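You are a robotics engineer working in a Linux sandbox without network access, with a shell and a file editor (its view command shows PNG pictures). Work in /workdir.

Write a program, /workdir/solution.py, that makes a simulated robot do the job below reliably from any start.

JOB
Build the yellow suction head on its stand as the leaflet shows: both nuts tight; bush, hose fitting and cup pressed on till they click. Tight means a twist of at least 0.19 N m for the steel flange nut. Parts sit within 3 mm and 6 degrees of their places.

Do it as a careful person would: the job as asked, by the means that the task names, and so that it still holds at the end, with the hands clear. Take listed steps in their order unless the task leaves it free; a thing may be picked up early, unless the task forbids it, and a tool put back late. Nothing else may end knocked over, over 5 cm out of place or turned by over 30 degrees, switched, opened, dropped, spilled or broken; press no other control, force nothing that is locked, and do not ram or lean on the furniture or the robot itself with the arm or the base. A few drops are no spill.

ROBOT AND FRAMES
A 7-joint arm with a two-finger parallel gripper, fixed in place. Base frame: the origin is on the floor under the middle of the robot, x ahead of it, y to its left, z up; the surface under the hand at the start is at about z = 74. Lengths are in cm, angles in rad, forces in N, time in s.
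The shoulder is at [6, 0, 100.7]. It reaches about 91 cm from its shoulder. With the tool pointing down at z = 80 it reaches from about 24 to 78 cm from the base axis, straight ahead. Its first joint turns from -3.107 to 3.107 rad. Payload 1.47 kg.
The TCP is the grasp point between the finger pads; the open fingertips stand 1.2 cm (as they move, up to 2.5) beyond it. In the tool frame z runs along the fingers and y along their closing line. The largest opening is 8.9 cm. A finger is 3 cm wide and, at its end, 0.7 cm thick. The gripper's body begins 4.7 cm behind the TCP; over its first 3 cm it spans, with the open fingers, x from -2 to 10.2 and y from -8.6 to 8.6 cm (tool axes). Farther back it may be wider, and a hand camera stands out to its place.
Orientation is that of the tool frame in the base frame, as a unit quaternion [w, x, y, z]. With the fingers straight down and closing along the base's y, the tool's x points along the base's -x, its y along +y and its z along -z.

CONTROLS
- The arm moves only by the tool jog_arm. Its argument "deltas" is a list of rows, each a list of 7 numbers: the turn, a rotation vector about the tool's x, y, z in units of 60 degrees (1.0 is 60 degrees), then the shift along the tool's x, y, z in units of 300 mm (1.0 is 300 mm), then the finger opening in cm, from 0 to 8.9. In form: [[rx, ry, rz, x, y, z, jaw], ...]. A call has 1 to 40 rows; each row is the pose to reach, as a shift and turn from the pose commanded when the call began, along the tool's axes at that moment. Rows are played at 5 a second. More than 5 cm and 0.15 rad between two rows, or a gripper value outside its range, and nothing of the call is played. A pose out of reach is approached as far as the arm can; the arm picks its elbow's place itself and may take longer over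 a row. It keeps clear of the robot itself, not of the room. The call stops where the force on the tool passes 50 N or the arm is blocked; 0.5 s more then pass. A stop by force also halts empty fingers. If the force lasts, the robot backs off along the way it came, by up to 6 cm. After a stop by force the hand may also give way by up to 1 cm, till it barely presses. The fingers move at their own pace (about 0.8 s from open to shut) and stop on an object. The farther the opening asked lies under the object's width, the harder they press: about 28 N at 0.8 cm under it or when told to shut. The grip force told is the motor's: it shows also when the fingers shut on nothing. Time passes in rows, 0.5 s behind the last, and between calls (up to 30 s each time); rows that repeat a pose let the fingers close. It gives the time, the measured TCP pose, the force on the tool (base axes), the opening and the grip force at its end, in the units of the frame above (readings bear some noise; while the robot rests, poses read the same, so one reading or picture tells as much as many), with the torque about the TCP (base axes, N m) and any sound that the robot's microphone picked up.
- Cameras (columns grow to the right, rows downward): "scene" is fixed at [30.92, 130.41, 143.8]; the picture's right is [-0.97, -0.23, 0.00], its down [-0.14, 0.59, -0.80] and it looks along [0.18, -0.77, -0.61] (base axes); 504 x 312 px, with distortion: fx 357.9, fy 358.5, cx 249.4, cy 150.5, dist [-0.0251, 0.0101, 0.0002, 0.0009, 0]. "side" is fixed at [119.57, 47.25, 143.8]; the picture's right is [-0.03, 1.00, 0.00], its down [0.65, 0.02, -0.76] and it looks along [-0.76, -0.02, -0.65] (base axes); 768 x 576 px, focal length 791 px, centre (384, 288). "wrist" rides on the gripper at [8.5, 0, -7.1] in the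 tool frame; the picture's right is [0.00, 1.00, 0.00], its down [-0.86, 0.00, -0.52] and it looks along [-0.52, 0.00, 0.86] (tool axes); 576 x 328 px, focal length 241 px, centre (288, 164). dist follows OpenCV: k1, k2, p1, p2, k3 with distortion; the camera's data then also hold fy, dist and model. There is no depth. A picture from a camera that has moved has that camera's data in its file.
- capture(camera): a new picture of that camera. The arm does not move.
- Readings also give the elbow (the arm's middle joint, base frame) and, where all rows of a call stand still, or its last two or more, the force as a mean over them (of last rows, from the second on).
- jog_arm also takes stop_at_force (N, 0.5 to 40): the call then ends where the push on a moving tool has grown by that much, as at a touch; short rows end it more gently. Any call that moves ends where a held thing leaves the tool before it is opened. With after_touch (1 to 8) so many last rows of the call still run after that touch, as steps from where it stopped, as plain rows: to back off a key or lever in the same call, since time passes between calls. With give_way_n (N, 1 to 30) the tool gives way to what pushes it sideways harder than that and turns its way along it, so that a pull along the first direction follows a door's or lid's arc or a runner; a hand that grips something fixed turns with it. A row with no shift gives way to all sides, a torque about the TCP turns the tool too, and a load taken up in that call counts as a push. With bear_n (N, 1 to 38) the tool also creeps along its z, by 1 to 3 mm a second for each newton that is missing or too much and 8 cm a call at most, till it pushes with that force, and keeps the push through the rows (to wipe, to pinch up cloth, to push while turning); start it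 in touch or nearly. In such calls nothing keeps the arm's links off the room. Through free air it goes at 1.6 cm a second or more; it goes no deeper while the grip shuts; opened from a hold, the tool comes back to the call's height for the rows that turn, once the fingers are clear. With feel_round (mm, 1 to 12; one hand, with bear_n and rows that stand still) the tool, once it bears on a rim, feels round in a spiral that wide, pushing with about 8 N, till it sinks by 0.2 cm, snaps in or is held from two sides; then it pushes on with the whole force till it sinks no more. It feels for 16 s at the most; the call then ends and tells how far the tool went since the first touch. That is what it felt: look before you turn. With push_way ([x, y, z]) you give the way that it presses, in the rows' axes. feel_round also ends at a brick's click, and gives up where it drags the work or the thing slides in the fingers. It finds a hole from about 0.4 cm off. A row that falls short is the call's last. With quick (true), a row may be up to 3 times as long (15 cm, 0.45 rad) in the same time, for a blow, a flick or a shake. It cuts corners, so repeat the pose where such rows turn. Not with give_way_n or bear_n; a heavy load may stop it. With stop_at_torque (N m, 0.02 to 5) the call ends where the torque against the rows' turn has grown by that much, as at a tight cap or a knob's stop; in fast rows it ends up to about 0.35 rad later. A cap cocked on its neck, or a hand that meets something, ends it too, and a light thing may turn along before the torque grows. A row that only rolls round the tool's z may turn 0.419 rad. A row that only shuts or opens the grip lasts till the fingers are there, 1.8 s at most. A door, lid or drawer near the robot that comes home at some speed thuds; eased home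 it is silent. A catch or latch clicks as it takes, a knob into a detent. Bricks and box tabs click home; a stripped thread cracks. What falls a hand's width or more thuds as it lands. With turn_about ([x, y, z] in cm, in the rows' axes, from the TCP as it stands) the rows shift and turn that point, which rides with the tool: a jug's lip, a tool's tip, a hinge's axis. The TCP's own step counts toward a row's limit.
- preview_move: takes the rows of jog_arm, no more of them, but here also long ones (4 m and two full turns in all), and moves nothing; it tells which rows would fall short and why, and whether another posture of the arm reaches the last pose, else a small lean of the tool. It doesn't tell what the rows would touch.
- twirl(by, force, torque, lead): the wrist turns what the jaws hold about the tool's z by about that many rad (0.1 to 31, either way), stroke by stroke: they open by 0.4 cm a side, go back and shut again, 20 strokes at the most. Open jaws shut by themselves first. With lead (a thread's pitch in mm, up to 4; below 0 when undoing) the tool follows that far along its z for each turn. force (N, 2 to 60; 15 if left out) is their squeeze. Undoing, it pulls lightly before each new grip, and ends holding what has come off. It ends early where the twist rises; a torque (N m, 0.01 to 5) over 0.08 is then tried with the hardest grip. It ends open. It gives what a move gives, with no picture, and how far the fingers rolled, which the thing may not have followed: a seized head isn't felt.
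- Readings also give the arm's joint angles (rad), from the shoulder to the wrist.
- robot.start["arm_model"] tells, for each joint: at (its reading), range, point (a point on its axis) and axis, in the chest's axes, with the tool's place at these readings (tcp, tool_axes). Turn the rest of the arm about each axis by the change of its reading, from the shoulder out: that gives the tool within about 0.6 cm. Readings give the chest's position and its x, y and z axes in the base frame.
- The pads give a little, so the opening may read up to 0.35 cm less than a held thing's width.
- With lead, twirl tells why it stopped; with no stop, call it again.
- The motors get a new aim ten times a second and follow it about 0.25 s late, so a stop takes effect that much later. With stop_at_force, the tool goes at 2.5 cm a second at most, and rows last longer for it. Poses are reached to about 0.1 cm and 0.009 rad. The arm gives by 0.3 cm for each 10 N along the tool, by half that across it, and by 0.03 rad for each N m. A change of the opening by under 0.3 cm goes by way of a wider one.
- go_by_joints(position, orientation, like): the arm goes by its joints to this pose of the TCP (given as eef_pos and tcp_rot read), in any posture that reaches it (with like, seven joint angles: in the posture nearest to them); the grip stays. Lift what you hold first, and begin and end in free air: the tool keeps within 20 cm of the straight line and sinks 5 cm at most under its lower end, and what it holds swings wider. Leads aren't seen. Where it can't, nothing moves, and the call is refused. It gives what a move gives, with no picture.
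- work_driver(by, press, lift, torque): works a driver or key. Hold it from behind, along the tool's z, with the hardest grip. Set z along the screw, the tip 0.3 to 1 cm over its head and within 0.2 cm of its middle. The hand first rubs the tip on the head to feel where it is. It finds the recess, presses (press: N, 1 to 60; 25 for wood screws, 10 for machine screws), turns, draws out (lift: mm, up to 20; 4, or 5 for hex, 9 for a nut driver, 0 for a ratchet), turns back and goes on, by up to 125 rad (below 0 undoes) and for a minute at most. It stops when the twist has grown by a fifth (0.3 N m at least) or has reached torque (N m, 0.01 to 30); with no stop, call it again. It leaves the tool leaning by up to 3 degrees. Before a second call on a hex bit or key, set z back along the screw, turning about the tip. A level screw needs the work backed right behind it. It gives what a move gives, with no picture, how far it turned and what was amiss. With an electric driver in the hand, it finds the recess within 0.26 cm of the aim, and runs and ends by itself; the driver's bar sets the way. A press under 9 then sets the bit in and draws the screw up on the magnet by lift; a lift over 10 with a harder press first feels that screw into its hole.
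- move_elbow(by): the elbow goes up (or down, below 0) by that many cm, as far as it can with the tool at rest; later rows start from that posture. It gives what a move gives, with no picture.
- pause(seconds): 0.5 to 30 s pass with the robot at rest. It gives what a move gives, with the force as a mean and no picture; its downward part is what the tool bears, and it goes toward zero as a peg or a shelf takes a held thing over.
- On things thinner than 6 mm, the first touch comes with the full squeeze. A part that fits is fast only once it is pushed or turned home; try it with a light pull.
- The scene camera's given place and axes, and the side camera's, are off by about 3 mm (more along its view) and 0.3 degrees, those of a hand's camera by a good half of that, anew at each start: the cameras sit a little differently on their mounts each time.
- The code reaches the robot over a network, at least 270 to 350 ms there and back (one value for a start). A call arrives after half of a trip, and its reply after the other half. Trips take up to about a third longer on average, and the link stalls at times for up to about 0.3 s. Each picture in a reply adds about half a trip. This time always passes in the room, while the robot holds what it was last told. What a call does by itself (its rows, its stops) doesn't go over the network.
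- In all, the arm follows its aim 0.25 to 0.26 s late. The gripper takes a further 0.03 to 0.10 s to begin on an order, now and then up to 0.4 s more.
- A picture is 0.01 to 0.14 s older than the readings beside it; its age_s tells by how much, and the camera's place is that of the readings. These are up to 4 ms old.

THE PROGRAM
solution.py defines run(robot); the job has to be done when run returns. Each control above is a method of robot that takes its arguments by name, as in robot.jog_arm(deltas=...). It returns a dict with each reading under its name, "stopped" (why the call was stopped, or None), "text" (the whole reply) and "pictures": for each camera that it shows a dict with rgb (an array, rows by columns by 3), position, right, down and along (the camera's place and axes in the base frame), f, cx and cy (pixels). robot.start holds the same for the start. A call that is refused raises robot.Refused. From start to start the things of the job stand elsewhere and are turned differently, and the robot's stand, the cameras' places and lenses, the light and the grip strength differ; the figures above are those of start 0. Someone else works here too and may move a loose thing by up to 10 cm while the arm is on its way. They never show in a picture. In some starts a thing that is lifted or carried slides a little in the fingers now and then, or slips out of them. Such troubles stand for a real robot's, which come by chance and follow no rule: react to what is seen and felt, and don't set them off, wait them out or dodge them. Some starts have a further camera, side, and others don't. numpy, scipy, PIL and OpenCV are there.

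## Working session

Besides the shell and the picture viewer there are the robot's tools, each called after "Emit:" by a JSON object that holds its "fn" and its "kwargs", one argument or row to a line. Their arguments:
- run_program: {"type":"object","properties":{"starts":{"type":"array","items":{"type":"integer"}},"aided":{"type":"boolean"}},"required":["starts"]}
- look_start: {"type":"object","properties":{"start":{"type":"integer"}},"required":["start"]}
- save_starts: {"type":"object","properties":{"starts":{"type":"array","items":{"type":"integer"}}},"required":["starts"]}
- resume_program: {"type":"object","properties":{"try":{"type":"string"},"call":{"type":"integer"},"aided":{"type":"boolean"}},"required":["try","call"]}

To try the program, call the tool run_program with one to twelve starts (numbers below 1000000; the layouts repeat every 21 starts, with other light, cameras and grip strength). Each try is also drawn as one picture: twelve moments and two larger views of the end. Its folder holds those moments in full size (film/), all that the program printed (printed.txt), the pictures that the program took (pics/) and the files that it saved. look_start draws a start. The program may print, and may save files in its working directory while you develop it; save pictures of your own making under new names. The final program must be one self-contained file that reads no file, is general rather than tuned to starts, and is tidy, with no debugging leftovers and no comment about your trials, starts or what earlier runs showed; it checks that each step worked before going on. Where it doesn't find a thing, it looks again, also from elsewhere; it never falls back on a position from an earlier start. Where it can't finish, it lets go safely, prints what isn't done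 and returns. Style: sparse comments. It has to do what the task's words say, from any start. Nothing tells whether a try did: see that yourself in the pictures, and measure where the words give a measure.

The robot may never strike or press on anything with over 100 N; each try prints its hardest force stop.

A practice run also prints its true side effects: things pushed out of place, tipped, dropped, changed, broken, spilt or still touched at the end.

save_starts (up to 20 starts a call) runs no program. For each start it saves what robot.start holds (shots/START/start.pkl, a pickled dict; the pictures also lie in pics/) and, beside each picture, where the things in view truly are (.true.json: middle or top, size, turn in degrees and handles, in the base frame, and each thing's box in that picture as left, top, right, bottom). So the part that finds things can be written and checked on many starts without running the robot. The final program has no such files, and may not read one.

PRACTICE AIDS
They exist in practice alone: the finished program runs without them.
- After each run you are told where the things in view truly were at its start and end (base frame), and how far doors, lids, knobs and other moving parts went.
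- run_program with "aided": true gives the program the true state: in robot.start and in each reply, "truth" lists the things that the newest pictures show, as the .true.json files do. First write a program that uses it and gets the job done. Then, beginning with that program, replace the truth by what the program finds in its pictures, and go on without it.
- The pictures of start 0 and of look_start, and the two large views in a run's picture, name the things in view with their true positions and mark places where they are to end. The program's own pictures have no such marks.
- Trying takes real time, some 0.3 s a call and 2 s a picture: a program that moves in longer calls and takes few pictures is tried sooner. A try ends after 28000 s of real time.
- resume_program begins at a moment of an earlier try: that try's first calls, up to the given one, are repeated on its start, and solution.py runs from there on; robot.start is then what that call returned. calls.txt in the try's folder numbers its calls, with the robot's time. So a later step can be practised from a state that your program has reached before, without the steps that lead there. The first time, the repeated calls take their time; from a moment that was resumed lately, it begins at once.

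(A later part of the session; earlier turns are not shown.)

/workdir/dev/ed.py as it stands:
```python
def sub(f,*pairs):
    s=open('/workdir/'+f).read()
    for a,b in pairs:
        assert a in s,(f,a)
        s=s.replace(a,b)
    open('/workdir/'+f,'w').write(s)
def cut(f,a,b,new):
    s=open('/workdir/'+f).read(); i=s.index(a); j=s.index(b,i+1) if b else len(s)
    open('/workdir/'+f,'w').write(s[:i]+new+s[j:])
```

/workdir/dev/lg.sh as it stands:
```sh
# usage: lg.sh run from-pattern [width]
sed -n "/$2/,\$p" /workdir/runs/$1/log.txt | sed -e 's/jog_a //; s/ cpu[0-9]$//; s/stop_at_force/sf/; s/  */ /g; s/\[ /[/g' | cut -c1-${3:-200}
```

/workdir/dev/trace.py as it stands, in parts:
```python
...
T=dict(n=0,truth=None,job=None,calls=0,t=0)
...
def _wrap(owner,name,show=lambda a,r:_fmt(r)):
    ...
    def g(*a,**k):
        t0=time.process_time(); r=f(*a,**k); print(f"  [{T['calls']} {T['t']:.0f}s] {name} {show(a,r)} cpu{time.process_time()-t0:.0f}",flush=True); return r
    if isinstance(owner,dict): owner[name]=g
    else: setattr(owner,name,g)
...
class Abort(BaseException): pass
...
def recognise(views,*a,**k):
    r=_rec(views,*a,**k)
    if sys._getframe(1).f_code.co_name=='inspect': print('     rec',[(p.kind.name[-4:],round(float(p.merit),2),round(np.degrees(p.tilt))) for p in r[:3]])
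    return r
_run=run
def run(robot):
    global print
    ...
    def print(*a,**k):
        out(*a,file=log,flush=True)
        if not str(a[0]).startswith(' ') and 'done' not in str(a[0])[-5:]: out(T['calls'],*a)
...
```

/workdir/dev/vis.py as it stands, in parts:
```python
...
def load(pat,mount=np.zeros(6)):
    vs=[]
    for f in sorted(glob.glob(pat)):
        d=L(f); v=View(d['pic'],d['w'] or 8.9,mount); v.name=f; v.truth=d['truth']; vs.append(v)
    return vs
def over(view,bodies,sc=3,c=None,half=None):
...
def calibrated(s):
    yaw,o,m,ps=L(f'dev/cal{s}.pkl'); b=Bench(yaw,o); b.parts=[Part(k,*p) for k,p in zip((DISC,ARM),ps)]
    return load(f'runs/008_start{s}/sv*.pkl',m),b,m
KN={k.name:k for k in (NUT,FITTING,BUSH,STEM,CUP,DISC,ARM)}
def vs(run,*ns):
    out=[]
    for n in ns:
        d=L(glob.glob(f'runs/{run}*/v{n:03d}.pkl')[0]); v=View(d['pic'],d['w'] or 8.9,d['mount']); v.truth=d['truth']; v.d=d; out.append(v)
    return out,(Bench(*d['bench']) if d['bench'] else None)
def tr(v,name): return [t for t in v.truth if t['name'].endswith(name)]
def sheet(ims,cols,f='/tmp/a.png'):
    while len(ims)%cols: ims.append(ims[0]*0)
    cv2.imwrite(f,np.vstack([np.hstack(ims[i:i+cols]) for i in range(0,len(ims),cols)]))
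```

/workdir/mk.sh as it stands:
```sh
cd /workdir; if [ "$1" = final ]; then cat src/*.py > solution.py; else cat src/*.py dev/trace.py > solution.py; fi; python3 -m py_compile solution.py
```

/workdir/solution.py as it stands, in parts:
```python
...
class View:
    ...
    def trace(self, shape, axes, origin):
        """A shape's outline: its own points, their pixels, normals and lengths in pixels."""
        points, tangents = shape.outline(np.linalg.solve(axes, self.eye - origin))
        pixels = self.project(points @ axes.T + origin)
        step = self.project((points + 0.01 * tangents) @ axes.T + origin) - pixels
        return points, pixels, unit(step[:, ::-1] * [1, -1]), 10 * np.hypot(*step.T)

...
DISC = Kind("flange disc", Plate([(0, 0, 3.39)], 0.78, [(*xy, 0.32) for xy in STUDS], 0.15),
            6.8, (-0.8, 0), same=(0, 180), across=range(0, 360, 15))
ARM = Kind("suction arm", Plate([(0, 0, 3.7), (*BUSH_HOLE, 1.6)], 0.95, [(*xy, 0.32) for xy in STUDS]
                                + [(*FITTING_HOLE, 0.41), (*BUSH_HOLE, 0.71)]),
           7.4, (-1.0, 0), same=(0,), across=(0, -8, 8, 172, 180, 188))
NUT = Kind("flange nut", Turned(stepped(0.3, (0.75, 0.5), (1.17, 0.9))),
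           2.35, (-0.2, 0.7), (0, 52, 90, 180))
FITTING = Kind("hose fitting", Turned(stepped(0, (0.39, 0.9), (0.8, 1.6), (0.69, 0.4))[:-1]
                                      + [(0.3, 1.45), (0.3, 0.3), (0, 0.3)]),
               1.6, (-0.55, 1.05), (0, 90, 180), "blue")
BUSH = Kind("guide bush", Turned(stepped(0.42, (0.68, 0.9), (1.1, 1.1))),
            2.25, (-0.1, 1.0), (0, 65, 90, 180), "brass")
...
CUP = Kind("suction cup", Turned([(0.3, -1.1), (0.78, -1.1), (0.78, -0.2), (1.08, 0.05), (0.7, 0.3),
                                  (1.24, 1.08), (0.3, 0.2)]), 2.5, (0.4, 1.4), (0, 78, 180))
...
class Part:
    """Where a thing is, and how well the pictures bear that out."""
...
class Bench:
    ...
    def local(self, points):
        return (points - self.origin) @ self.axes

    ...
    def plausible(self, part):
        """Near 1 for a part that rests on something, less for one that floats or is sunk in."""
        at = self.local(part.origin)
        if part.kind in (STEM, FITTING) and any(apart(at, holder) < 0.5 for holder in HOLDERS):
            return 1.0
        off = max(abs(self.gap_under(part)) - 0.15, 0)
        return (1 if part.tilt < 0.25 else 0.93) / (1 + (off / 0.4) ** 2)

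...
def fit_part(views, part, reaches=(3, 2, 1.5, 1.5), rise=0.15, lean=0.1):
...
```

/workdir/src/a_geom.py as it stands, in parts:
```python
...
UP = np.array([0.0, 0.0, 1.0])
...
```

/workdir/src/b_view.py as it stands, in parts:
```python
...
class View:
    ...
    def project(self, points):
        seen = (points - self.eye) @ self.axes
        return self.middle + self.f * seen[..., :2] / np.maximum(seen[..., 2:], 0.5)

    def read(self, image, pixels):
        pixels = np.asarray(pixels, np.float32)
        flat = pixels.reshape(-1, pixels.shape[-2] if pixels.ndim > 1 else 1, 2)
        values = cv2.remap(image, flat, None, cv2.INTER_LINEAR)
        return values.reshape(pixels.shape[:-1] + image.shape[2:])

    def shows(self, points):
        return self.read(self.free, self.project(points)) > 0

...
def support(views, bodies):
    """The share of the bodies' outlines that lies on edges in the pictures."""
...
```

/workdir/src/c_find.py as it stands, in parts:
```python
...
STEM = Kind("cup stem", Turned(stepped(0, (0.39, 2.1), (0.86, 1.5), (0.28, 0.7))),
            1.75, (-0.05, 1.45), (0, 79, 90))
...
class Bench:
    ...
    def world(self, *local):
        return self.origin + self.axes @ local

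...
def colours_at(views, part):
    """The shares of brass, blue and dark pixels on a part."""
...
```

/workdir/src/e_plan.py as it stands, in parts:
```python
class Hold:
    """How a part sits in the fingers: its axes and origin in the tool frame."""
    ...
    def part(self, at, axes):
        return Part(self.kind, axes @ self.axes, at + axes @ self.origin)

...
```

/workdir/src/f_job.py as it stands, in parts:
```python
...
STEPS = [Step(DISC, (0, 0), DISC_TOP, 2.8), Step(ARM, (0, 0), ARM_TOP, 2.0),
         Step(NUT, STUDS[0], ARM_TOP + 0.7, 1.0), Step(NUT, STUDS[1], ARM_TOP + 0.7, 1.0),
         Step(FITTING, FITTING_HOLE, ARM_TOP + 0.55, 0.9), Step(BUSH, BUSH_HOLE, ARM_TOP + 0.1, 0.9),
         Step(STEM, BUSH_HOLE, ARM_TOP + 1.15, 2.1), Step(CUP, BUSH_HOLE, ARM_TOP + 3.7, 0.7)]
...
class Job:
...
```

```bash
cd /workdir && sh dev/lg.sh 016_start12 "suction arm: done" 190
```

```text
suction arm: done
 rec [(' nut', 0.22, 2), ('ting', 0.15, 93), (' cup', 0.13, 79)]
 [118 322s] inspect < nut [-3.29 -11.91 0.71] t3 m0.59 e[0. 0.08 -0.12] tt0> -> [[v39 v40 v41]]
 rec [(' nut', 0.52, 3), (' cup', 0.24, 175), ('bush', 0.09, 3)]
 [124 340s] inspect < nut [6.52 11.04 -0.08] t4 m0.54 e[-0.05 0.1 -0.11] tt0> -> [< nut [6.53 10.96 -0.1 ] t0 m0.53 e[-0.09 0.04 -0.13] tt0> [v42 v43 v44]]
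 [124 340s] transfer <plan rho0 o[0. 0. 2.12] take lean0 tw5 4.0 put lean0 tw11 4.0 end[-0. -2.5 8.05] t0>
 [130 354s] take w2.27 o[0.03 -0. 2.11] q[1.04 0.86 -0.13 1.26 0.12 1.02 -0.15]
 [132 357s] fit_held v46 < nut [-0.17 -2.51 10.04] t1 m0.69 e[-0.06 0.04 -0.1 ] tt1> d[0.01 0. -0.01] a0.9 m0 0.66
 [137] {'sf': 3} at[0.06 -2.5 10.19] F[0.4 -0.2 1.3] w2.27 row 10: touch
 [145 384s] on_seat v49 < nut [0. -2.5 8.16] t2 m0.55 e[-0.02 0.03 -0.07] tt0> off[0. 0. 0.66] o[32.04 51. 74.67] arm < arm [0.09 0.02 7.2 ] t6 m0.64 e[-0.02 0.08 -0.14] tt6>
 [153] twirl {'by': 18, 'force': 20, 'torque': 0.3, 'lead': 1.0} at[0.1 -2.53 10.39] F[0.08 0.08 0.03] w3.59 fingers rolled: 17.994
 [154] twirl {'by': 18, 'force': 20, 'torque': 0.3, 'lead': 1.0} at[0.09 -2.5 10.13] F[-0.01 0.02 0.2 ] w3.59 fingers rolled: 16.581
 [155] twirl {'by': 18, 'force': 20, 'torque': 0.3, 'lead': 1.0} at[0.11 -2.49 10.05] F[0.06 -0.11 0.07] w3.63 fingers rolled: 4.102 | stopped: the twist at the wrist rose to the torque aske
 [163 574s] on_seat v52 < nut [-0. -2.5 7.52] t1 m0.53 e[-0.01 0.03 -0.11] tt0> off[-0.01 0. 0.02] o[32.06 51. 74.67] arm < arm [0.03 0.05 6.81] t0 m0.59 e[0.01 0.06 -0.13] tt0>
flange nut: done
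 rec [(' cup', 0.45, 1), (' nut', 0.3, 6), ('bush', 0.14, 4)]
 [169 591s] inspect < nut [24.35 7.56 0.65] t5 m0.38> -> [< cup [24.21 7.53 1.1 ] t0 m0.45 e[-0.07 0.03 -0.13] tt0> [v53 v54 v55]]
 rec [('ting', 0.5, 90), (' nut', 0.24, 56), ('stem', 0.21, 90)]
 [175 608s] inspect < nut [-0.11 10.33 0.39] t82 m0.31> -> [<ting [-0.29 10.41 -0. ] t90 m0.53 e[-0.09 0.07 -0.13] tt91> [v56 v57 v58]]
 rec [(' nut', 0.18, 90), (' cup', 0.18, 80), ('stem', 0.1, 75)]
 [181 624s] inspect < nut [12.23 18.41 0.32] t47 m0.24> -> [[v59 v60 v61]]
 rec [(' cup', 0.25, 72), (' nut', 0.17, 57), ('stem', 0.16, 82)]
 [187 640s] inspect < nut [3.93 -10.74 0.97] t58 m0.22> -> [[v62 v63 v64]]
looking for the flange nut
 [207 678s] take_stock <disc [0.03 -0.07 5.82] t0 m0.00 e[0.03 0.12 -0.12] tt0> < arm [0.03 0.05 6.81] t0 m0.59 e[0.01 0.06 -0.13] tt0> < nut [-0. -2.5 7.52] t1 m0.53 e[-0.01 0.03 -0.11] tt0
 rec [(' nut', 0.53, 1), (' cup', 0.21, 3), ('stem', 0.14, 89)]
 [213 718s] inspect < nut [-3.36 -11.9 0.77] t5 m0.57 e[-0.02 0.14 -0.06] tt0> -> [< nut [-3.33 -11.92 0.7 ] t0 m0.53 e[-0.01 0.1 -0.13] tt0> [v75 v76 v77]]
 [213 718s] transfer <plan rho0 o[0. 0. 2.12] take lean0 tw4 4.0 put lean0 tw-2 4.0 end[0. 2.5 8.05] t0>
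 [218 732s] take w2.35 o[0.03 -0. 2.13] q[0.85 0.29 0.4 2.21 -0.19 0.67 0.07]
 [220 735s] fit_held v79 < nut [0.09 2.49 10.06] t0 m0.51 e[0.08 -0. -0.17] tt1> d[-0.01 0. -0.06] a0.2 m0 0.37
 [226] {'sf': 3} at[0.04 2.45 10.18] F[0. -1.1 -2.2] w2.35 row 9: touch
 [234 765s] on_seat v82 < nut [-0.07 2.53 8.16] t2 m0.57 e[-0. 0.08 -0.08] tt0> off[-0.03 0.07 0.66] o[32.06 50.93 74.67] arm < arm [-0.03 0.06 6.86] t1 m0.57 e[-0.02 0.06 -0.08] tt0>
 [238] twirl {'by': 18, 'force': 20, 'torque': 0.3, 'lead': 1.0} at[0.01 2.43 10.45] F[-0.13 0.24 -0.11] w3.64 fingers rolled: 17.994
 [239] twirl {'by': 18, 'force': 20, 'torque': 0.3, 'lead': 1.0} at[-0.02 2.45 10.21] F[-0.08 0.14 -0.16] w3.52 fingers rolled: 17.994
 [240] twirl {'by': 18, 'force': 20, 'torque': 0.3, 'lead': 1.0} at[0.01 2.5 10.2 ] F[0.14 0.27 -0.3 ] w3.52 fingers rolled: 4.067 | stopped: the twist at the wrist rose to the torque asked 
 [248 958s] on_seat v85 < nut [-0.02 2.47 7.55] t2 m0.51 e[-0.02 0.01 -0.08] tt0> off[-0.04 -0.01 0.05] o[32.05 50.95 74.67] arm < arm [0. 0.05 6.81] t0 m0.59 e[-0.01 0.03 -0.13] tt0>
flange nut: done
 rec [('ting', 0.53, 91), (' cup', 0.17, 74), ('stem', 0.14, 82)]
 [254 976s] inspect <ting [-0.31 10.46 0.03] t91 m0.48 e[-0.08 0.08 -0.1 ] tt91> -> [<ting [-0.3 10.47 -0. ] t90 m0.56 e[-0.06 0.08 -0.13] tt91> [v86 v87 v88]]
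 [254 976s] transfer <plan rho90 o[-1.15 0. 2.38] take lean0 tw4 3.2 put lean90 tw-27 2.4 end[6.8 -0.02 7.35] t0>
 [263 995s] take w1.55 o[-1.12 0. 2.35] q[0.95 0.95 0.18 1.1 -0.17 1.1 0. ]
 [265 1001s] fit_held v90 <ting [6.75 0.12 9.85] t0 m0.55 e[-0.08 0.07 -0.08] tt1> d[0. -0. 0.09] a0.1 m0 0.33
 [271] {'sf': 3} at[6.25 -2.28 8.54] F[-1. 1.2 -1.8] w1.55 heard: snap | row 15: touch
 [279 1034s] on_seat v93 <ting [6.8 0.01 7.4 ] t0 m0.71 e[-0.04 0.06 -0.04] tt0> off[0. 0.01 0.05] o[32.03 50.95 74.67] arm < arm [0. 0.06 6.79] t1 m0.54 e[-0.02 0.05 -0.13] tt0>
hose fitting: done
 rec [('bush', 0.63, 2), (' cup', 0.13, 4), ('stem', 0.09, 95)]
 [285 1049s] inspect <bush [21.07 1.1 1. ] t1 m0.61 e[-0.04 0.09 -0.14] tt0> -> [<bush [21.08 1.08 1. ] t0 m0.62 e[-0.04 0.06 -0.13] tt0> [v94 v95 v96]]
 [285 1049s] transfer <plan rho0 o[0. 0. 2.73] take lean0 tw79 3.9 put lean0 tw84 3.9 end[11.5 -0.04 6.9 ] t0>
 [294 1075s] take w2.29 o[0.02 -0. 2.69] q[-0.28 1.1 1.35 1.78 -1.14 1.28 -0.71]
 [296 1078s] fit_held v98 <bush [11.51 -0.03 9.45] t0 m0.53 e[-0.12 0.02 -0.08] tt1> d[-0.02 0. -0.09] a0.0 m0 0.32
 [302] {'sf': 3} at[11.54 -0.04 10.47] F[-0.2 0.3 -0.5] w2.29 row 6: touch
 [303] {'bear_n': 6, 'feel_round': 4} at[11.49 -0.08 9.57] F[-0.77 -0.85 1.92] w2.29 went: [-0.06, -0.05, -0.08] | heard: snap | row 4: it sank and bears again, or is held from two sides
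 [311 1106s] on_seat v101 <bush [11.51 -0.04 6.9 ] t1 m0.61 e[-0.05 0.1 -0.13] tt0> off[0.02 0.01 -0. ] o[32.01 50.93 74.67] arm < arm [-0. 0.06 6.81] t0 m0.42 e[-0.04 0.03 -0.13] tt0>
guide bush: done
 rec [('stem', 0.43, 0), (' cup', 0.12, 176)]
 [317 1122s] inspect <stem [4.66 -7.53 2.12] t0 m0.44 e[0.02 0.11 -0.12] tt0> -> [<stem [4.67 -7.55 2.15] t0 m0.43 e[0.01 0.08 -0.08] tt0> [v102 v103 v104]]
 [317 1122s] transfer <plan rho0 o[0. 0. 2.73] take lean0 tw-0 3.4 put lean0 tw-6 3.4 end[11.5 -0.06 7.95] t0>
 [326 1143s] take w1.53 o[-0.02 -0. 2.77] q[-0.15 0.84 1.37 2.09 -0.98 1.09 0.67]
 [328 1146s] fit_held v106 <stem [11.4 -0.09 11.63] t0 m0.18 e[-0.05 0.04 -0.1 ] tt0> d[-0.02 -0. -0.03] a0.4 m0 0.15
 [334] {'sf': 3} at[11.59 0.01 12.71] F[0.4 -1. -0.1] w1.53 row 7: touch
 [335] {'bear_n': 6, 'feel_round': 4} at[11.71 -0.21 10.73] F[-0.27 -1.12 3.7 ] w1.53 went: [-0.03, -0.27, 0.01] | heard: pop | row 4: it sank and bears again, or is held from two sides
 [343 1183s] on_seat v109 <stem [11.6 -0.12 7.87] t1 m0.39 e[-0.03 0.11 -0.16] tt0> off[0.01 -0.09 -0.08] o[32.03 50.96 74.67] arm < arm [0.02 0.05 6.83] t1 m0.42 e[-0.02 0.04 -0.13] tt0>
 [345] {'sf': 3} at[11.5 -0.12 12.56] F[-1. -0.6 -0.3] w0.02 heard: snap | row 17: touch
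 [352 1212s] on_seat v112 <stem [11.51 -0.06 7.94] t1 m0.38 e[-0.03 0.12 -0.1 ] tt0> off[0.02 -0. -0.01] o[32.06 50.99 74.67] arm < arm [-0. 0.01 6.8 ] t0 m0.42 e[-0.03 0.06 -0.15] tt0>
cup stem: done
 rec [(' cup', 0.44, 1)]
 [358 1228s] inspect < cup [24.18 7.58 1.13] t1 m0.51 e[-0.07 0.08 -0.1 ] tt0> -> [< cup [24.21 7.56 1.1 ] t0 m0.44 e[-0.05 0.04 -0.13] tt0> [v113 v114 v115]]
 [358 1228s] transfer <plan rho0 o[0. 0. 2.77] take lean0 tw6 4.1 put lean0 tw-6 4.1 end[11.5 -0.07 10.5 ] t0>
 [365 1243s] take w2.48 o[-0.01 -0. 2.81] q[-0.07 1.1 1.18 1.44 -1.03 1.29 0.42]
 [367 1246s] fit_held v117 < cup [11.71 -0.21 12.81] t2 m0.45 e[0. -0.04 -0.12] tt1> d[0.01 0. -0.05] a1.9 m0 0.31
 [369] {'sf': 3} at[11.38 -0.06 13.98] F[0.1 -0.2 1. ] w2.48 row 9: touch
 [370] {'bear_n': 6, 'feel_round': 4} at[11.37 0.1 13.99] F[-0.13 -0.97 5.55] w2.48 went: [0.1, 0.08, 0.0] | heard: pop | row 4: it sank and bears again, or is held from two sides
 [373 1258s] fit_held v118 < cup [11.43 -0.09 12.85] t2 m0.46 e[-0.01 0.05 -0.08] tt1> d[0.01 0. -0.09] a2.3 m0 0.21
 [379] {'sf': 3} at[11.51 -0.03 13.89] F[0.2 -0.2 0.1] w2.48 heard: snap | row 8: touch
 [380] {'bear_n': 6, 'feel_round': 4} at[11.52 -0.01 13.2 ] F[-0.16 -1.23 3.06] w2.48 went: [0.01, -0.03, -0.08] | heard: snap, pop | row 4: it sank and bears again, or is held from two side
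 [381] {'bear_n': 7} at[11.5 0.04 13.19] F[-0.79 -2.25 6.15] w2.48 
 [382] {'bear_n': 11} at[11.49 0.15 13.2 ] F[-0.66 -3.3 10.3 ] w2.48 
 [390 1294s] on_seat v121 < cup [11.48 -0.01 10.44] t0 m0.46 e[-0.02 0.07 -0.09] tt0> off[0.02 0.03 -0.06] o[32.04 50.97 74.67] arm < arm [-0.01 0.06 6.8 ] t0 m0.39 e[-0.02 0.07 -0.14] tt0>
 [392] {'sf': 3} at[11.46 -0.07 13.96] F[-0.3 0. 0.5] w0.0 heard: snap | row 17: touch
 [399 1323s] on_seat v124 < cup [11.48 -0.02 10.46] t0 m0.45 e[-0.03 0.07 -0.07] tt0> off[0.01 0.04 -0.04] o[32.04 50.98 74.67] arm < arm [-0. 0.04 6.81] t0 m0.39 e[-0.02 0.07 -0.13] tt0>
suction cup: done
```

```bash
cd /workdir && sh dev/lg.sh 016_start20 "hose fitting: done" 190
```

```text
hose fitting: done
 rec [('bush', 0.55, 180), (' cup', 0.13, 178), ('stem', 0.07, 89)]
 [218 837s] inspect <bush [12.41 12.17 0.2 ] t179 m0.61 e[-0.03 0.07 -0.06] tt180> -> [<bush [12.42 12.2 0.2 ] t180 m0.60 e[-0. 0.08 -0.06] tt180> [v58 v59 v60]]
 [218 837s] transfer 
 [218 837s] transfer <plan rho172 o[0.66 0. 1.93] take lean7 tw7 3.9 put lean68 tw112 3.9 end[3. -9. 1.32] t105>
 [225 856s] take w2.17 o[0.68 -0. 1.95] q[0.76 0.99 0.28 1.1 -0.25 0.96 -0.01]
 [227 865s] fit_held v62 <bush [2.98 -8.98 3.31] t104 m0.60 e[-0.02 0. -0.05] tt105> d[0.04 -0. 0.01] a0.4 m0 0.43
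 [233] {'sf': 2} at[1.79 -10.04 2.71] F[0.5 -0.8 0.9] w2.17 row 11: touch
 rec [('bush', 0.5, 90), ('stem', 0.1, 88), (' cup', 0.08, 77)]
 [241 895s] inspect <bush [3. -9. 1.32] t105 m1.00 e[0.48 -0.43 0.16] tt90> -> [<bush [2.36 -8.93 1.1 ] t90 m0.54 e[0.08 0.07 -0.06] tt90> [v63 v64 v65]]
 [241 895s] transfer 
 [241 895s] transfer <plan rho90 o[0.45 0. 2.38] take lean15 tw120 3.9 put lean25 tw-12 3.9 end[25. -8. 1.04] t65>
 [249 921s] take w2.16 o[0.46 -0. 2.39] q[0.29 0.47 0.81 2.19 -0.43 0.43 -1.85]
 [251 929s] fit_held v67 <bush [25.11 -7.89 2.99] t61 m0.61 e[0.05 -0.02 -0.07] tt62> d[0.06 -0. 0.03] a3.4 m0 0.22
 [257] {'sf': 2} at[25.17 -7.35 3.53] F[-0.3 0.7 0.6] w2.16 row 9: touch
 rec [('bush', 0.54, 64), (' cup', 0.07, 180), ('stem', 0.06, 76)]
 [265 960s] inspect <bush [25. -8. 1.04] t65 m1.00 e[0.1 -0.32 -0.02] tt64> -> [<bush [24.7 -7.78 1.04] t65 m0.57 e[0.05 0.05 -0.02] tt64> [v68 v69 v70]]
 [265 960s] transfer <plan rho15 o[-0.78 0. 2.81] take lean50 tw-19 3.9 put lean15 tw-84 3.9 end[11.5 0.02 6.9 ] t0>
 [274 984s] take w2.26 o[-0.78 0. 2.83] q[0.94 0.23 -0.13 2.39 -2.28 0.43 2.58]
 [276 989s] fit_held v72 <bush [11.5 0.02 9.41] t2 m0.62 e[-0.03 -0.01 -0.05] tt1> d[-0. 0. -0.04] a2.4 m0 0.55
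 [282] {'sf': 3} at[12.99 0.45 10.31] F[-0.5 -0.3 0.8] w2.26 row 9: touch
 [283] {'bear_n': 6, 'feel_round': 4} at[12.89 0.32 9.41] F[-0.33 0.27 4.16] w2.26 went: [-0.16, -0.03, -0.9] | heard: snap | row 4: it sank and bears again, or is held from two sides
 [291 1022s] on_seat v75 <bush [11.51 -0. 6.88] t0 m0.58 e[0.04 0.01 -0.08] tt0> off[-0.01 -0.01 -0.02] o[32.08 58.03 74.74] arm < arm [0.01 0.11 6.79] t1 m0.43 e[0.06 0.05 -0.09] tt0>
guide bush: done
 rec [('stem', 0.47, 0), (' cup', 0.19, 176)]
 [297 1040s] inspect <stem [-4.1 12.13 1.33] t0 m0.49 e[0.03 0.02 -0.03] tt0> -> [<stem [-4.12 12.17 1.35] t0 m0.46 e[0.04 0.06 -0.01] tt0> [v76 v77 v78]]
 [297 1040s] transfer <plan rho15 o[-0.48 0. 2.86] take lean15 tw-5 3.4 put lean15 tw5 3.4 end[11.51 0.01 7.95] t0>
 [305 1061s] take w1.78 o[-0.45 -0. 2.8 ] q[0.96 1.09 0.39 0.92 -0.45 0.94 0.29]
 [307 1065s] fit_held v80 <stem [11.63 -0.01 11.31] t0 m0.35 e[0.02 -0.08 -0.25] tt0> d[-0.15 0. 0.16] a0.0 m0 0.31
 [309] {'sf': 3} at[11.6 -0.22 12.79] F[-0.2 -0.2 -0.1] w1.78 row 10: touch
 [310] {'sf': 6} at[11.59 -0.19 12.75] F[0.1 -0.6 -0.1] w1.78 row 5: touch
 [318 1091s] on_seat v83 <stem [11.52 -0.04 7.84] t1 m0.35 e[0.06 -0.04 -0.12] tt0> off[-0.03 -0.03 -0.11] o[32.13 58.01 74.74] arm < arm [0.02 0.08 6.78] t0 m0.43 e[0.1 0.02 -0.11] tt0>
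cup stem: done
 rec [(' cup', 0.46, 2)]
 [324 1109s] inspect < cup [0.64 9.23 0.27] t2 m0.49 e[-0.01 -0. -0.09] tt0> -> [< cup [0.62 9.27 0.3 ] t0 m0.48 e[0.01 0.05 -0.06] tt0> [v84 v85 v86]]
 [324 1109s] transfer <plan rho8 o[-0.42 0. 2.76] take lean8 tw-18 4.1 put lean8 tw5 4.1 end[11.52 0. 10.5 ] t0>
 [333 1130s] take w2.42 o[-0.46 -0. 2.79] q[0.92 1.02 0.36 1.02 -0.4 1.03 0.5 ]
 [335 1133s] fit_held v88 < cup [11.56 0.12 12.93] t2 m0.43 e[-0.09 0.04 -0.03] tt4> d[-0.03 -0. -0.06] a2.2 m0 0.20
 [341] {'sf': 3} at[11.53 0.12 14.02] F[0.2 -0.1 0.2] w2.42 row 7: touch
 [342] {'bear_n': 6, 'feel_round': 4} at[11.6 0.2 14.04] F[-0.08 -0.72 5.61] w2.42 went: [0.11, 0.03, 0.01] | row 4: it sank and bears again, or is held from two sides
 [345 1150s] fit_held v89 < cup [11.52 -0.08 12.81] t1 m0.45 e[-0.06 0.02 -0.05] tt4> d[-0.06 0. -0.07] a1.5 m0 0.17
 [348] {'sf': 3} at[11.51 0.15 14.02] F[-0.8 0.5 0. ] w2.42 row 8: touch
 [349] {'bear_n': 6, 'feel_round': 4} at[11.55 0.18 14.02] F[-0.53 -0.46 5.58] w2.42 went: [0.05, 0.0, 0.01] | row 4: it sank and bears again, or is held from two sides
 [352 1163s] fit_held v90 < cup [11.48 -0.02 12.83] t1 m0.46 e[-0.05 -0. -0.03] tt4> d[-0.03 -0. -0.07] a1.3 m0 0.23
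 [358] {'sf': 3} at[11.45 0.2 14.02] F[0.3 -0.4 0.4] w2.4 row 8: touch
 [359] {'bear_n': 6, 'feel_round': 4} at[11.22 0.2 13.24] F[-0.79 -0.93 4.69] w2.4 went: [-0.17, 0.15, -0.76] | heard: snap, pop | row 4: it sank and bears again, or is held from two sides
 [360] {'bear_n': 7} at[11.23 0.27 13.21] F[-1.75 -1.94 5.86] w2.4 
 [361] {'bear_n': 11} at[11.24 0.3 13.2 ] F[-2.15 -2.58 10.06] w2.4 
 [369 1200s] on_seat v93 < cup [11.5 0.06 10.43] t0 m0.46 e[-0.01 0.07 -0.03] tt0> off[0.03 0.05 -0.07] o[32.1 58.04 74.74] arm < arm [0.01 0.09 6.82] t0 m0.38 e[-0.02 0.06 -0.06] tt0>
 [371] {'sf': 3} at[11.51 0.12 14. ] F[-0.1 -0.7 -0.5] w0.0 heard: snap | row 18: touch
 [378 1231s] on_seat v96 < cup [11.48 0.04 10.43] t0 m0.46 e[0.08 0.07 -0.03] tt0> off[0. 0.05 -0.07] o[32.14 58.07 74.74] arm < arm [0.02 0.04 6.78] t0 m0.43 e[-0.01 0.05 -0.08] tt0>
suction cup: done
```

```bash
cd /workdir && cat > /tmp/t.py <<'E'
exec(open('dev/vis.py').read()); exec(open('src/f_job.py').read())
ims=[]
for run,ns in (('016_start20',(80,88,89,90)),('016_start12',(106,117,118,98))):
    views,b=vs(run,*ns)
    for v in views:
        n,ax,o=v.d['hold']; p=Hold(KN[n],ax,o).part(v.d['p'],v.d['R'])
        bodies=[p.body]+([(STEM.shape,np.eye(3),b.world(11.5,0,7.95))] if n=='suction cup' else [])
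        ims.append(np.vstack([over(v,[],4,p.origin-1.2*UP,50),over(v,bodies,4,p.origin-1.2*UP,50)]))
sheet(ims,4)
E
python3 /tmp/t.py; head -5 runs/016_start20/calls.txt; grep -ho "heard: [a-z, ]*" runs/*/printed.txt runs/*/log.txt | sort | uniq -c
```

```text
1 0.9 s jog_arm
2 6.1 s jog_arm
3 6.5 s capture
4 15.7 s jog_arm
5 16.1 s capture
      1 heard: pop
      3 heard: pop 
      2 heard: snap
     12 heard: snap 
      2 heard: snap, pop 
```

View /tmp/a.png

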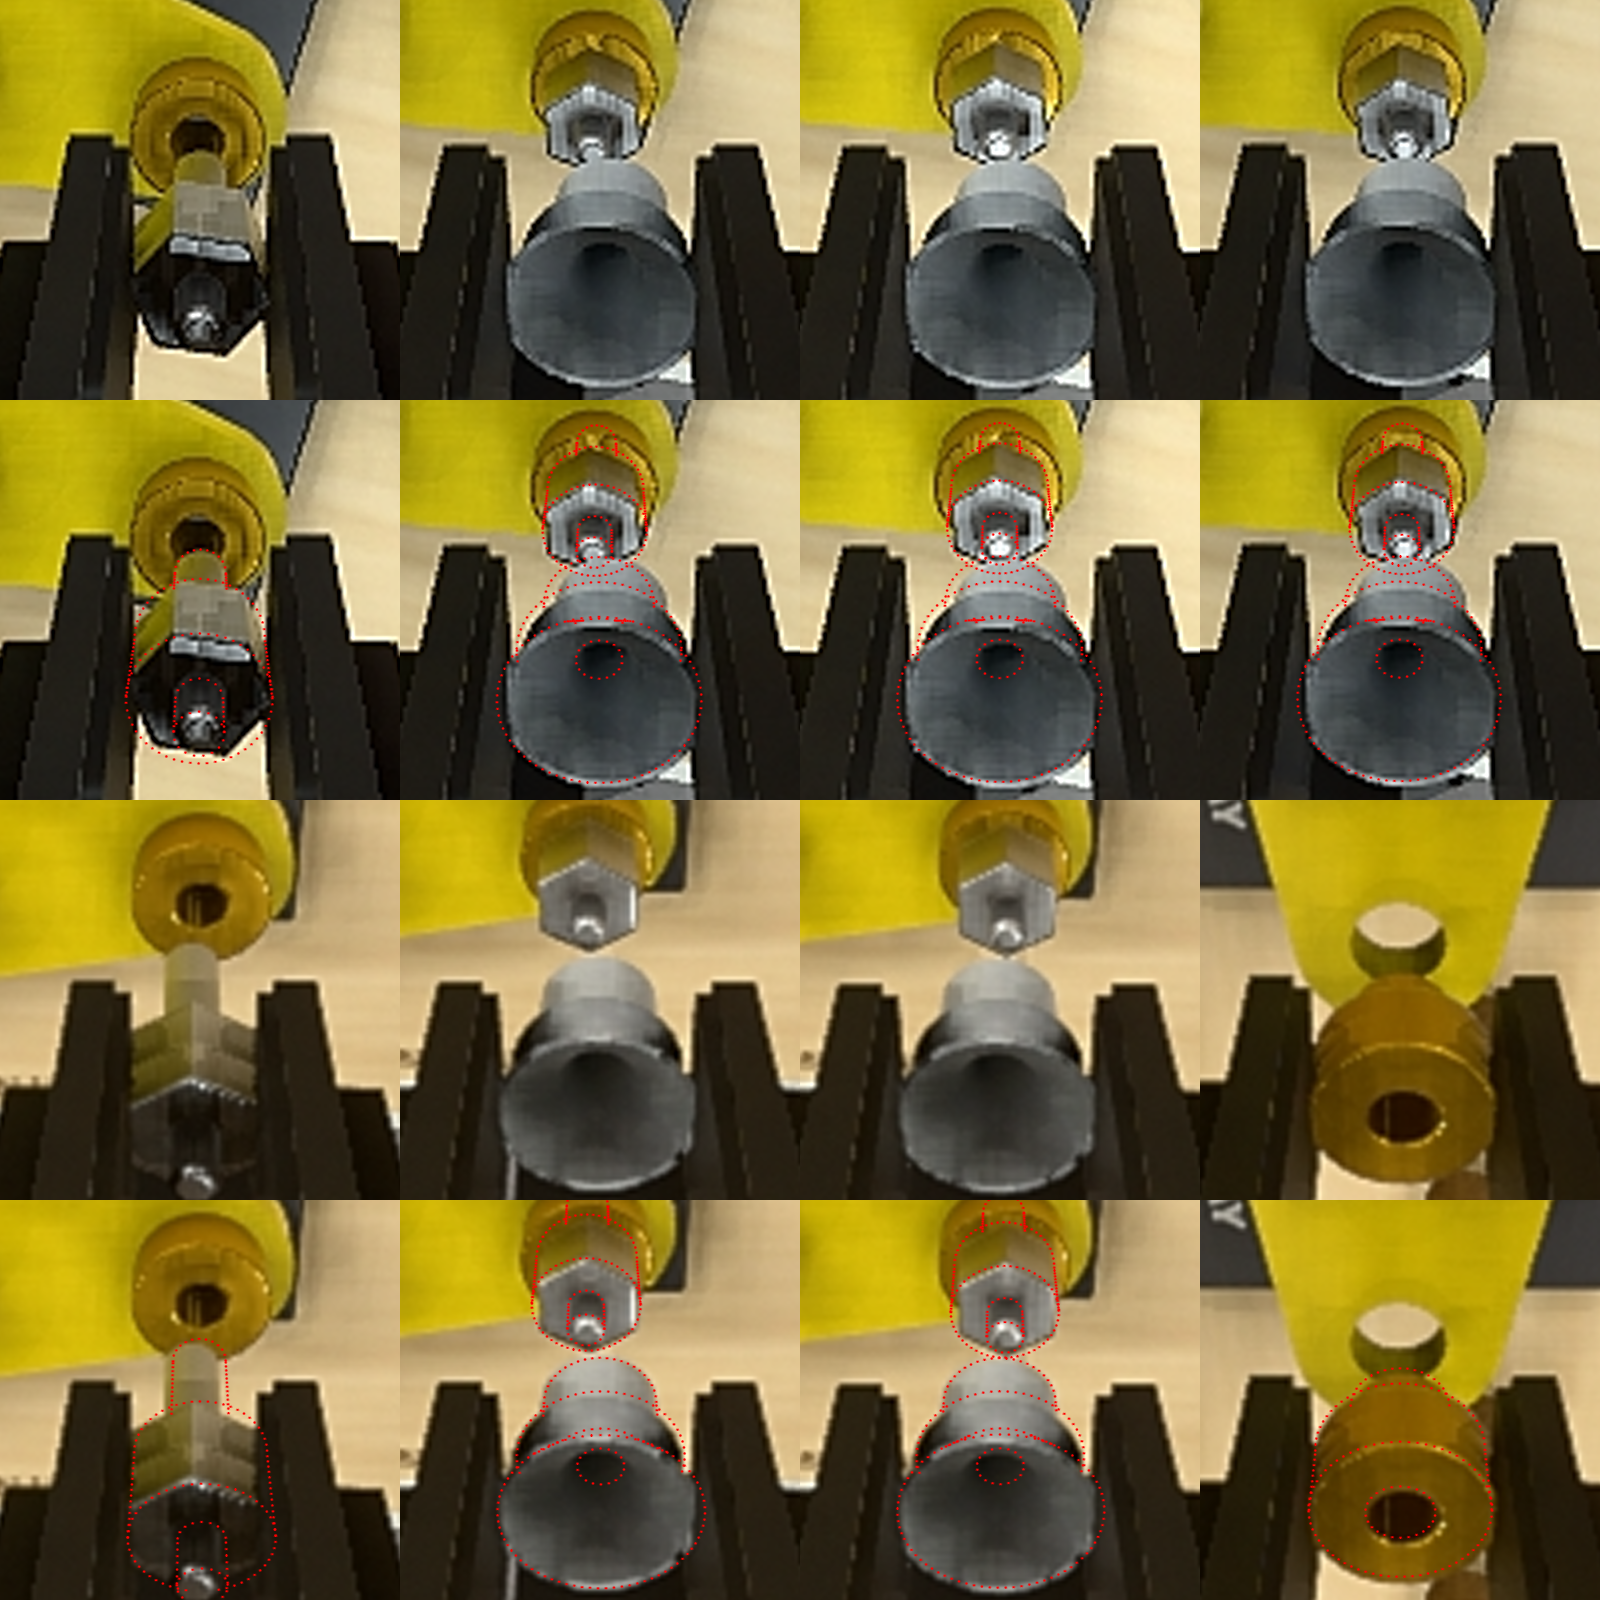

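```bash
cd /workdir && python3 - <<'E'
exec(open('dev/ed.py').read())
s=open('dev/trace.py').read()
s=s.replace("_run=run\n",'''import os,io
_SH={**{k.name:k for k in (NUT,FITTING,BUSH,STEM,CUP,DISC,ARM)},**{'s'+k.name:k.shape for k in (NUT,FITTING,BUSH,STEM,CUP,DISC,ARM)},**{str(i):s for i,s in enumerate(STEPS)},'Part':Part,'Bench':Bench}
class _P(pickle.Pickler):
    def persistent_id(s,o): return next((k for k,v in _SH.items() if v is o),None)
class _U(pickle.Unpickler):
    def persistent_load(s,k): return _SH[k]
_build=Job.build
def build(j,step):
    if step in j.built: return
    _P(open(f"state{STEPS.index(step)}_{T['calls']}.pkl",'wb')).dump(({k:v for k,v in j.__dict__.items() if k not in('robot','hand')},j.hand.offset,j.hand.clicks))
    _build(j,step)
Job.build=build
RESUME=None
if RESUME:
    def _fb(j):
        d,j.hand.offset,j.hand.clicks=_U(open(RESUME,'rb')).load(); j.__dict__.update(d); j.hand.at=j.hand.at+j.hand.offset
    Job.find_bench=_fb; Job.take_stock=lambda *a:None; Job.touch_base=lambda j:None
_hover=Job.hover
def hover(j,axes,origin):
    T['aim']=origin; _hover(j,axes,origin)
Job.hover=hover
_run=run
''')
s=s.replace("""            return r
        return f""","""            if name=='jog_arm' and j.hold and T.get('aim') is not None:
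                R_=Rotation.from_quat(np.roll(r['tcp_rot'],-1)).as_matrix(); d=j.hold.part(r['eef_pos']+j.hand.offset,R_).origin-T['aim']
                if np.hypot(*d[:2])<1 and d[2]<1.5: print(f"      . {d@j.bench.axes} n{len(k['deltas'])}")
            return r
        return f""")
open('dev/trace.py','w').write(s)
sub('dev/lg.sh',("| sed -e","| grep -v '^      \\. ' | sed -e"))
E
cat > dev/res.sh <<'E'
# usage: res.sh run stepindex  -> builds solution.py to resume there; prints call number
cd /workdir; sh mk.sh; f=$(ls /workdir/runs/$1/state$2_*.pkl); sed -i "s#^RESUME=None#RESUME='$f'#" solution.py; echo $f
E
cat > /tmp/t.py <<'E'
exec(open('dev/vis.py').read()); exec(open('src/f_job.py').read())
views,b=vs('016_start12',39,40,41); c=np.array(tr(views[0],'nut')[0]['centre']); 
p=Part(NUT,np.eye(3),b.world(-3.33,-11.92,.7)); q=fit_part(views,p); print(b.local(q.origin),q.merit,b.plausible(q))
r=recognise(views,b,p.origin,[NUT]); print(b.local(r[0].origin),r[0].merit,b.plausible(r[0]))
sheet([over(v,[r[0].body],3,p.origin,50) for v in views],3)
E
python3 /tmp/t.py
```

```text
[ -3.319 -11.885   0.763] 0.22101485235863422 1.0
[ -3.319 -11.885   0.763] 0.22101485235864016 1.0
```

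View /tmp/a.png

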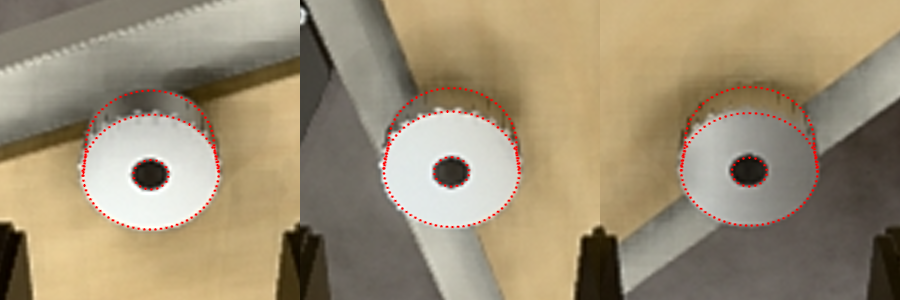

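```bash
cd /workdir && cat >> /tmp/t.py <<'E'
print(support(views,[q.body]),colours_at(views,q),[v.white for v in views],[colours_at([v],q) for v in views])
E
python3 /tmp/t.py
```

```text
[ -3.319 -11.885   0.763] 0.22101485235863422 1.0
[ -3.319 -11.885   0.763] 0.22101485235864016 1.0
0.5732845130310299 (np.float64(0.0), np.float64(0.10900473933649289), np.float64(0.02843601895734597)) [array([231., 226., 183.], dtype=float32), array([198., 173., 127.], dtype=float32), array([208., 183., 136.], dtype=float32)] [(np.float64(0.0), np.float64(0.0), np.float64(0.028169014084507043)), (np.float64(0.0), np.float64(0.323943661971831), np.float64(0.014084507042253521)), (np.float64(0.0), np.float64(0.0), np.float64(0.04225352112676056))]
```

```bash
cd /workdir && cat > /tmp/t.py <<'E'
exec(open('dev/vis.py').read())
for s in (0,1,5,6,8,9,12,14,16,18,19,20):
    views,b,m=calibrated(s)
    px=np.vstack([v.read(v.rgb,v.project(np.array([b.world(x,15.5,-.8) for x in (-8,-3,2,7,17,26)])))[v.shows(np.array([b.world(x,15.5,-.8) for x in (-8,-3,2,7,17,26)]))] for v in views])
    t=np.median(px,0); w=np.array([v.white for v in views]); print(s,t.round(),(t[2]/t[0]).round(2),np.percentile(w[:,2]/w[:,0],[0,50,100]).round(2))
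E
python3 /tmp/t.py
```

```text
0 [255. 255. 255.] 1.0 [1. 1. 1.]
1 [229. 223. 206.] 0.9 [0.9  0.9  0.91]
5 [255. 254. 250.] 0.98 [0.94 0.98 1.  ]
6 [215. 238. 250.] 1.16 [1.09 1.15 1.17]
8 [219. 194. 172.] 0.78 [0.78 0.78 0.79]
9 [240. 219. 193.] 0.8 [0.8  0.81 0.83]
12 [226. 222. 206.] 0.91 [0.91 0.91 0.93]
14 [221. 212. 200.] 0.91 [0.91 0.92 0.93]
16 [165. 161. 155.] 0.94 [0.93 0.95 0.96]
18 [223. 214. 196.] 0.88 [0.88 0.88 0.89]
19 [234. 220. 208.] 0.89 [0.89 0.89 0.9 ]
20 [220. 228. 223.] 1.01 [1.01 1.02 1.02]
```

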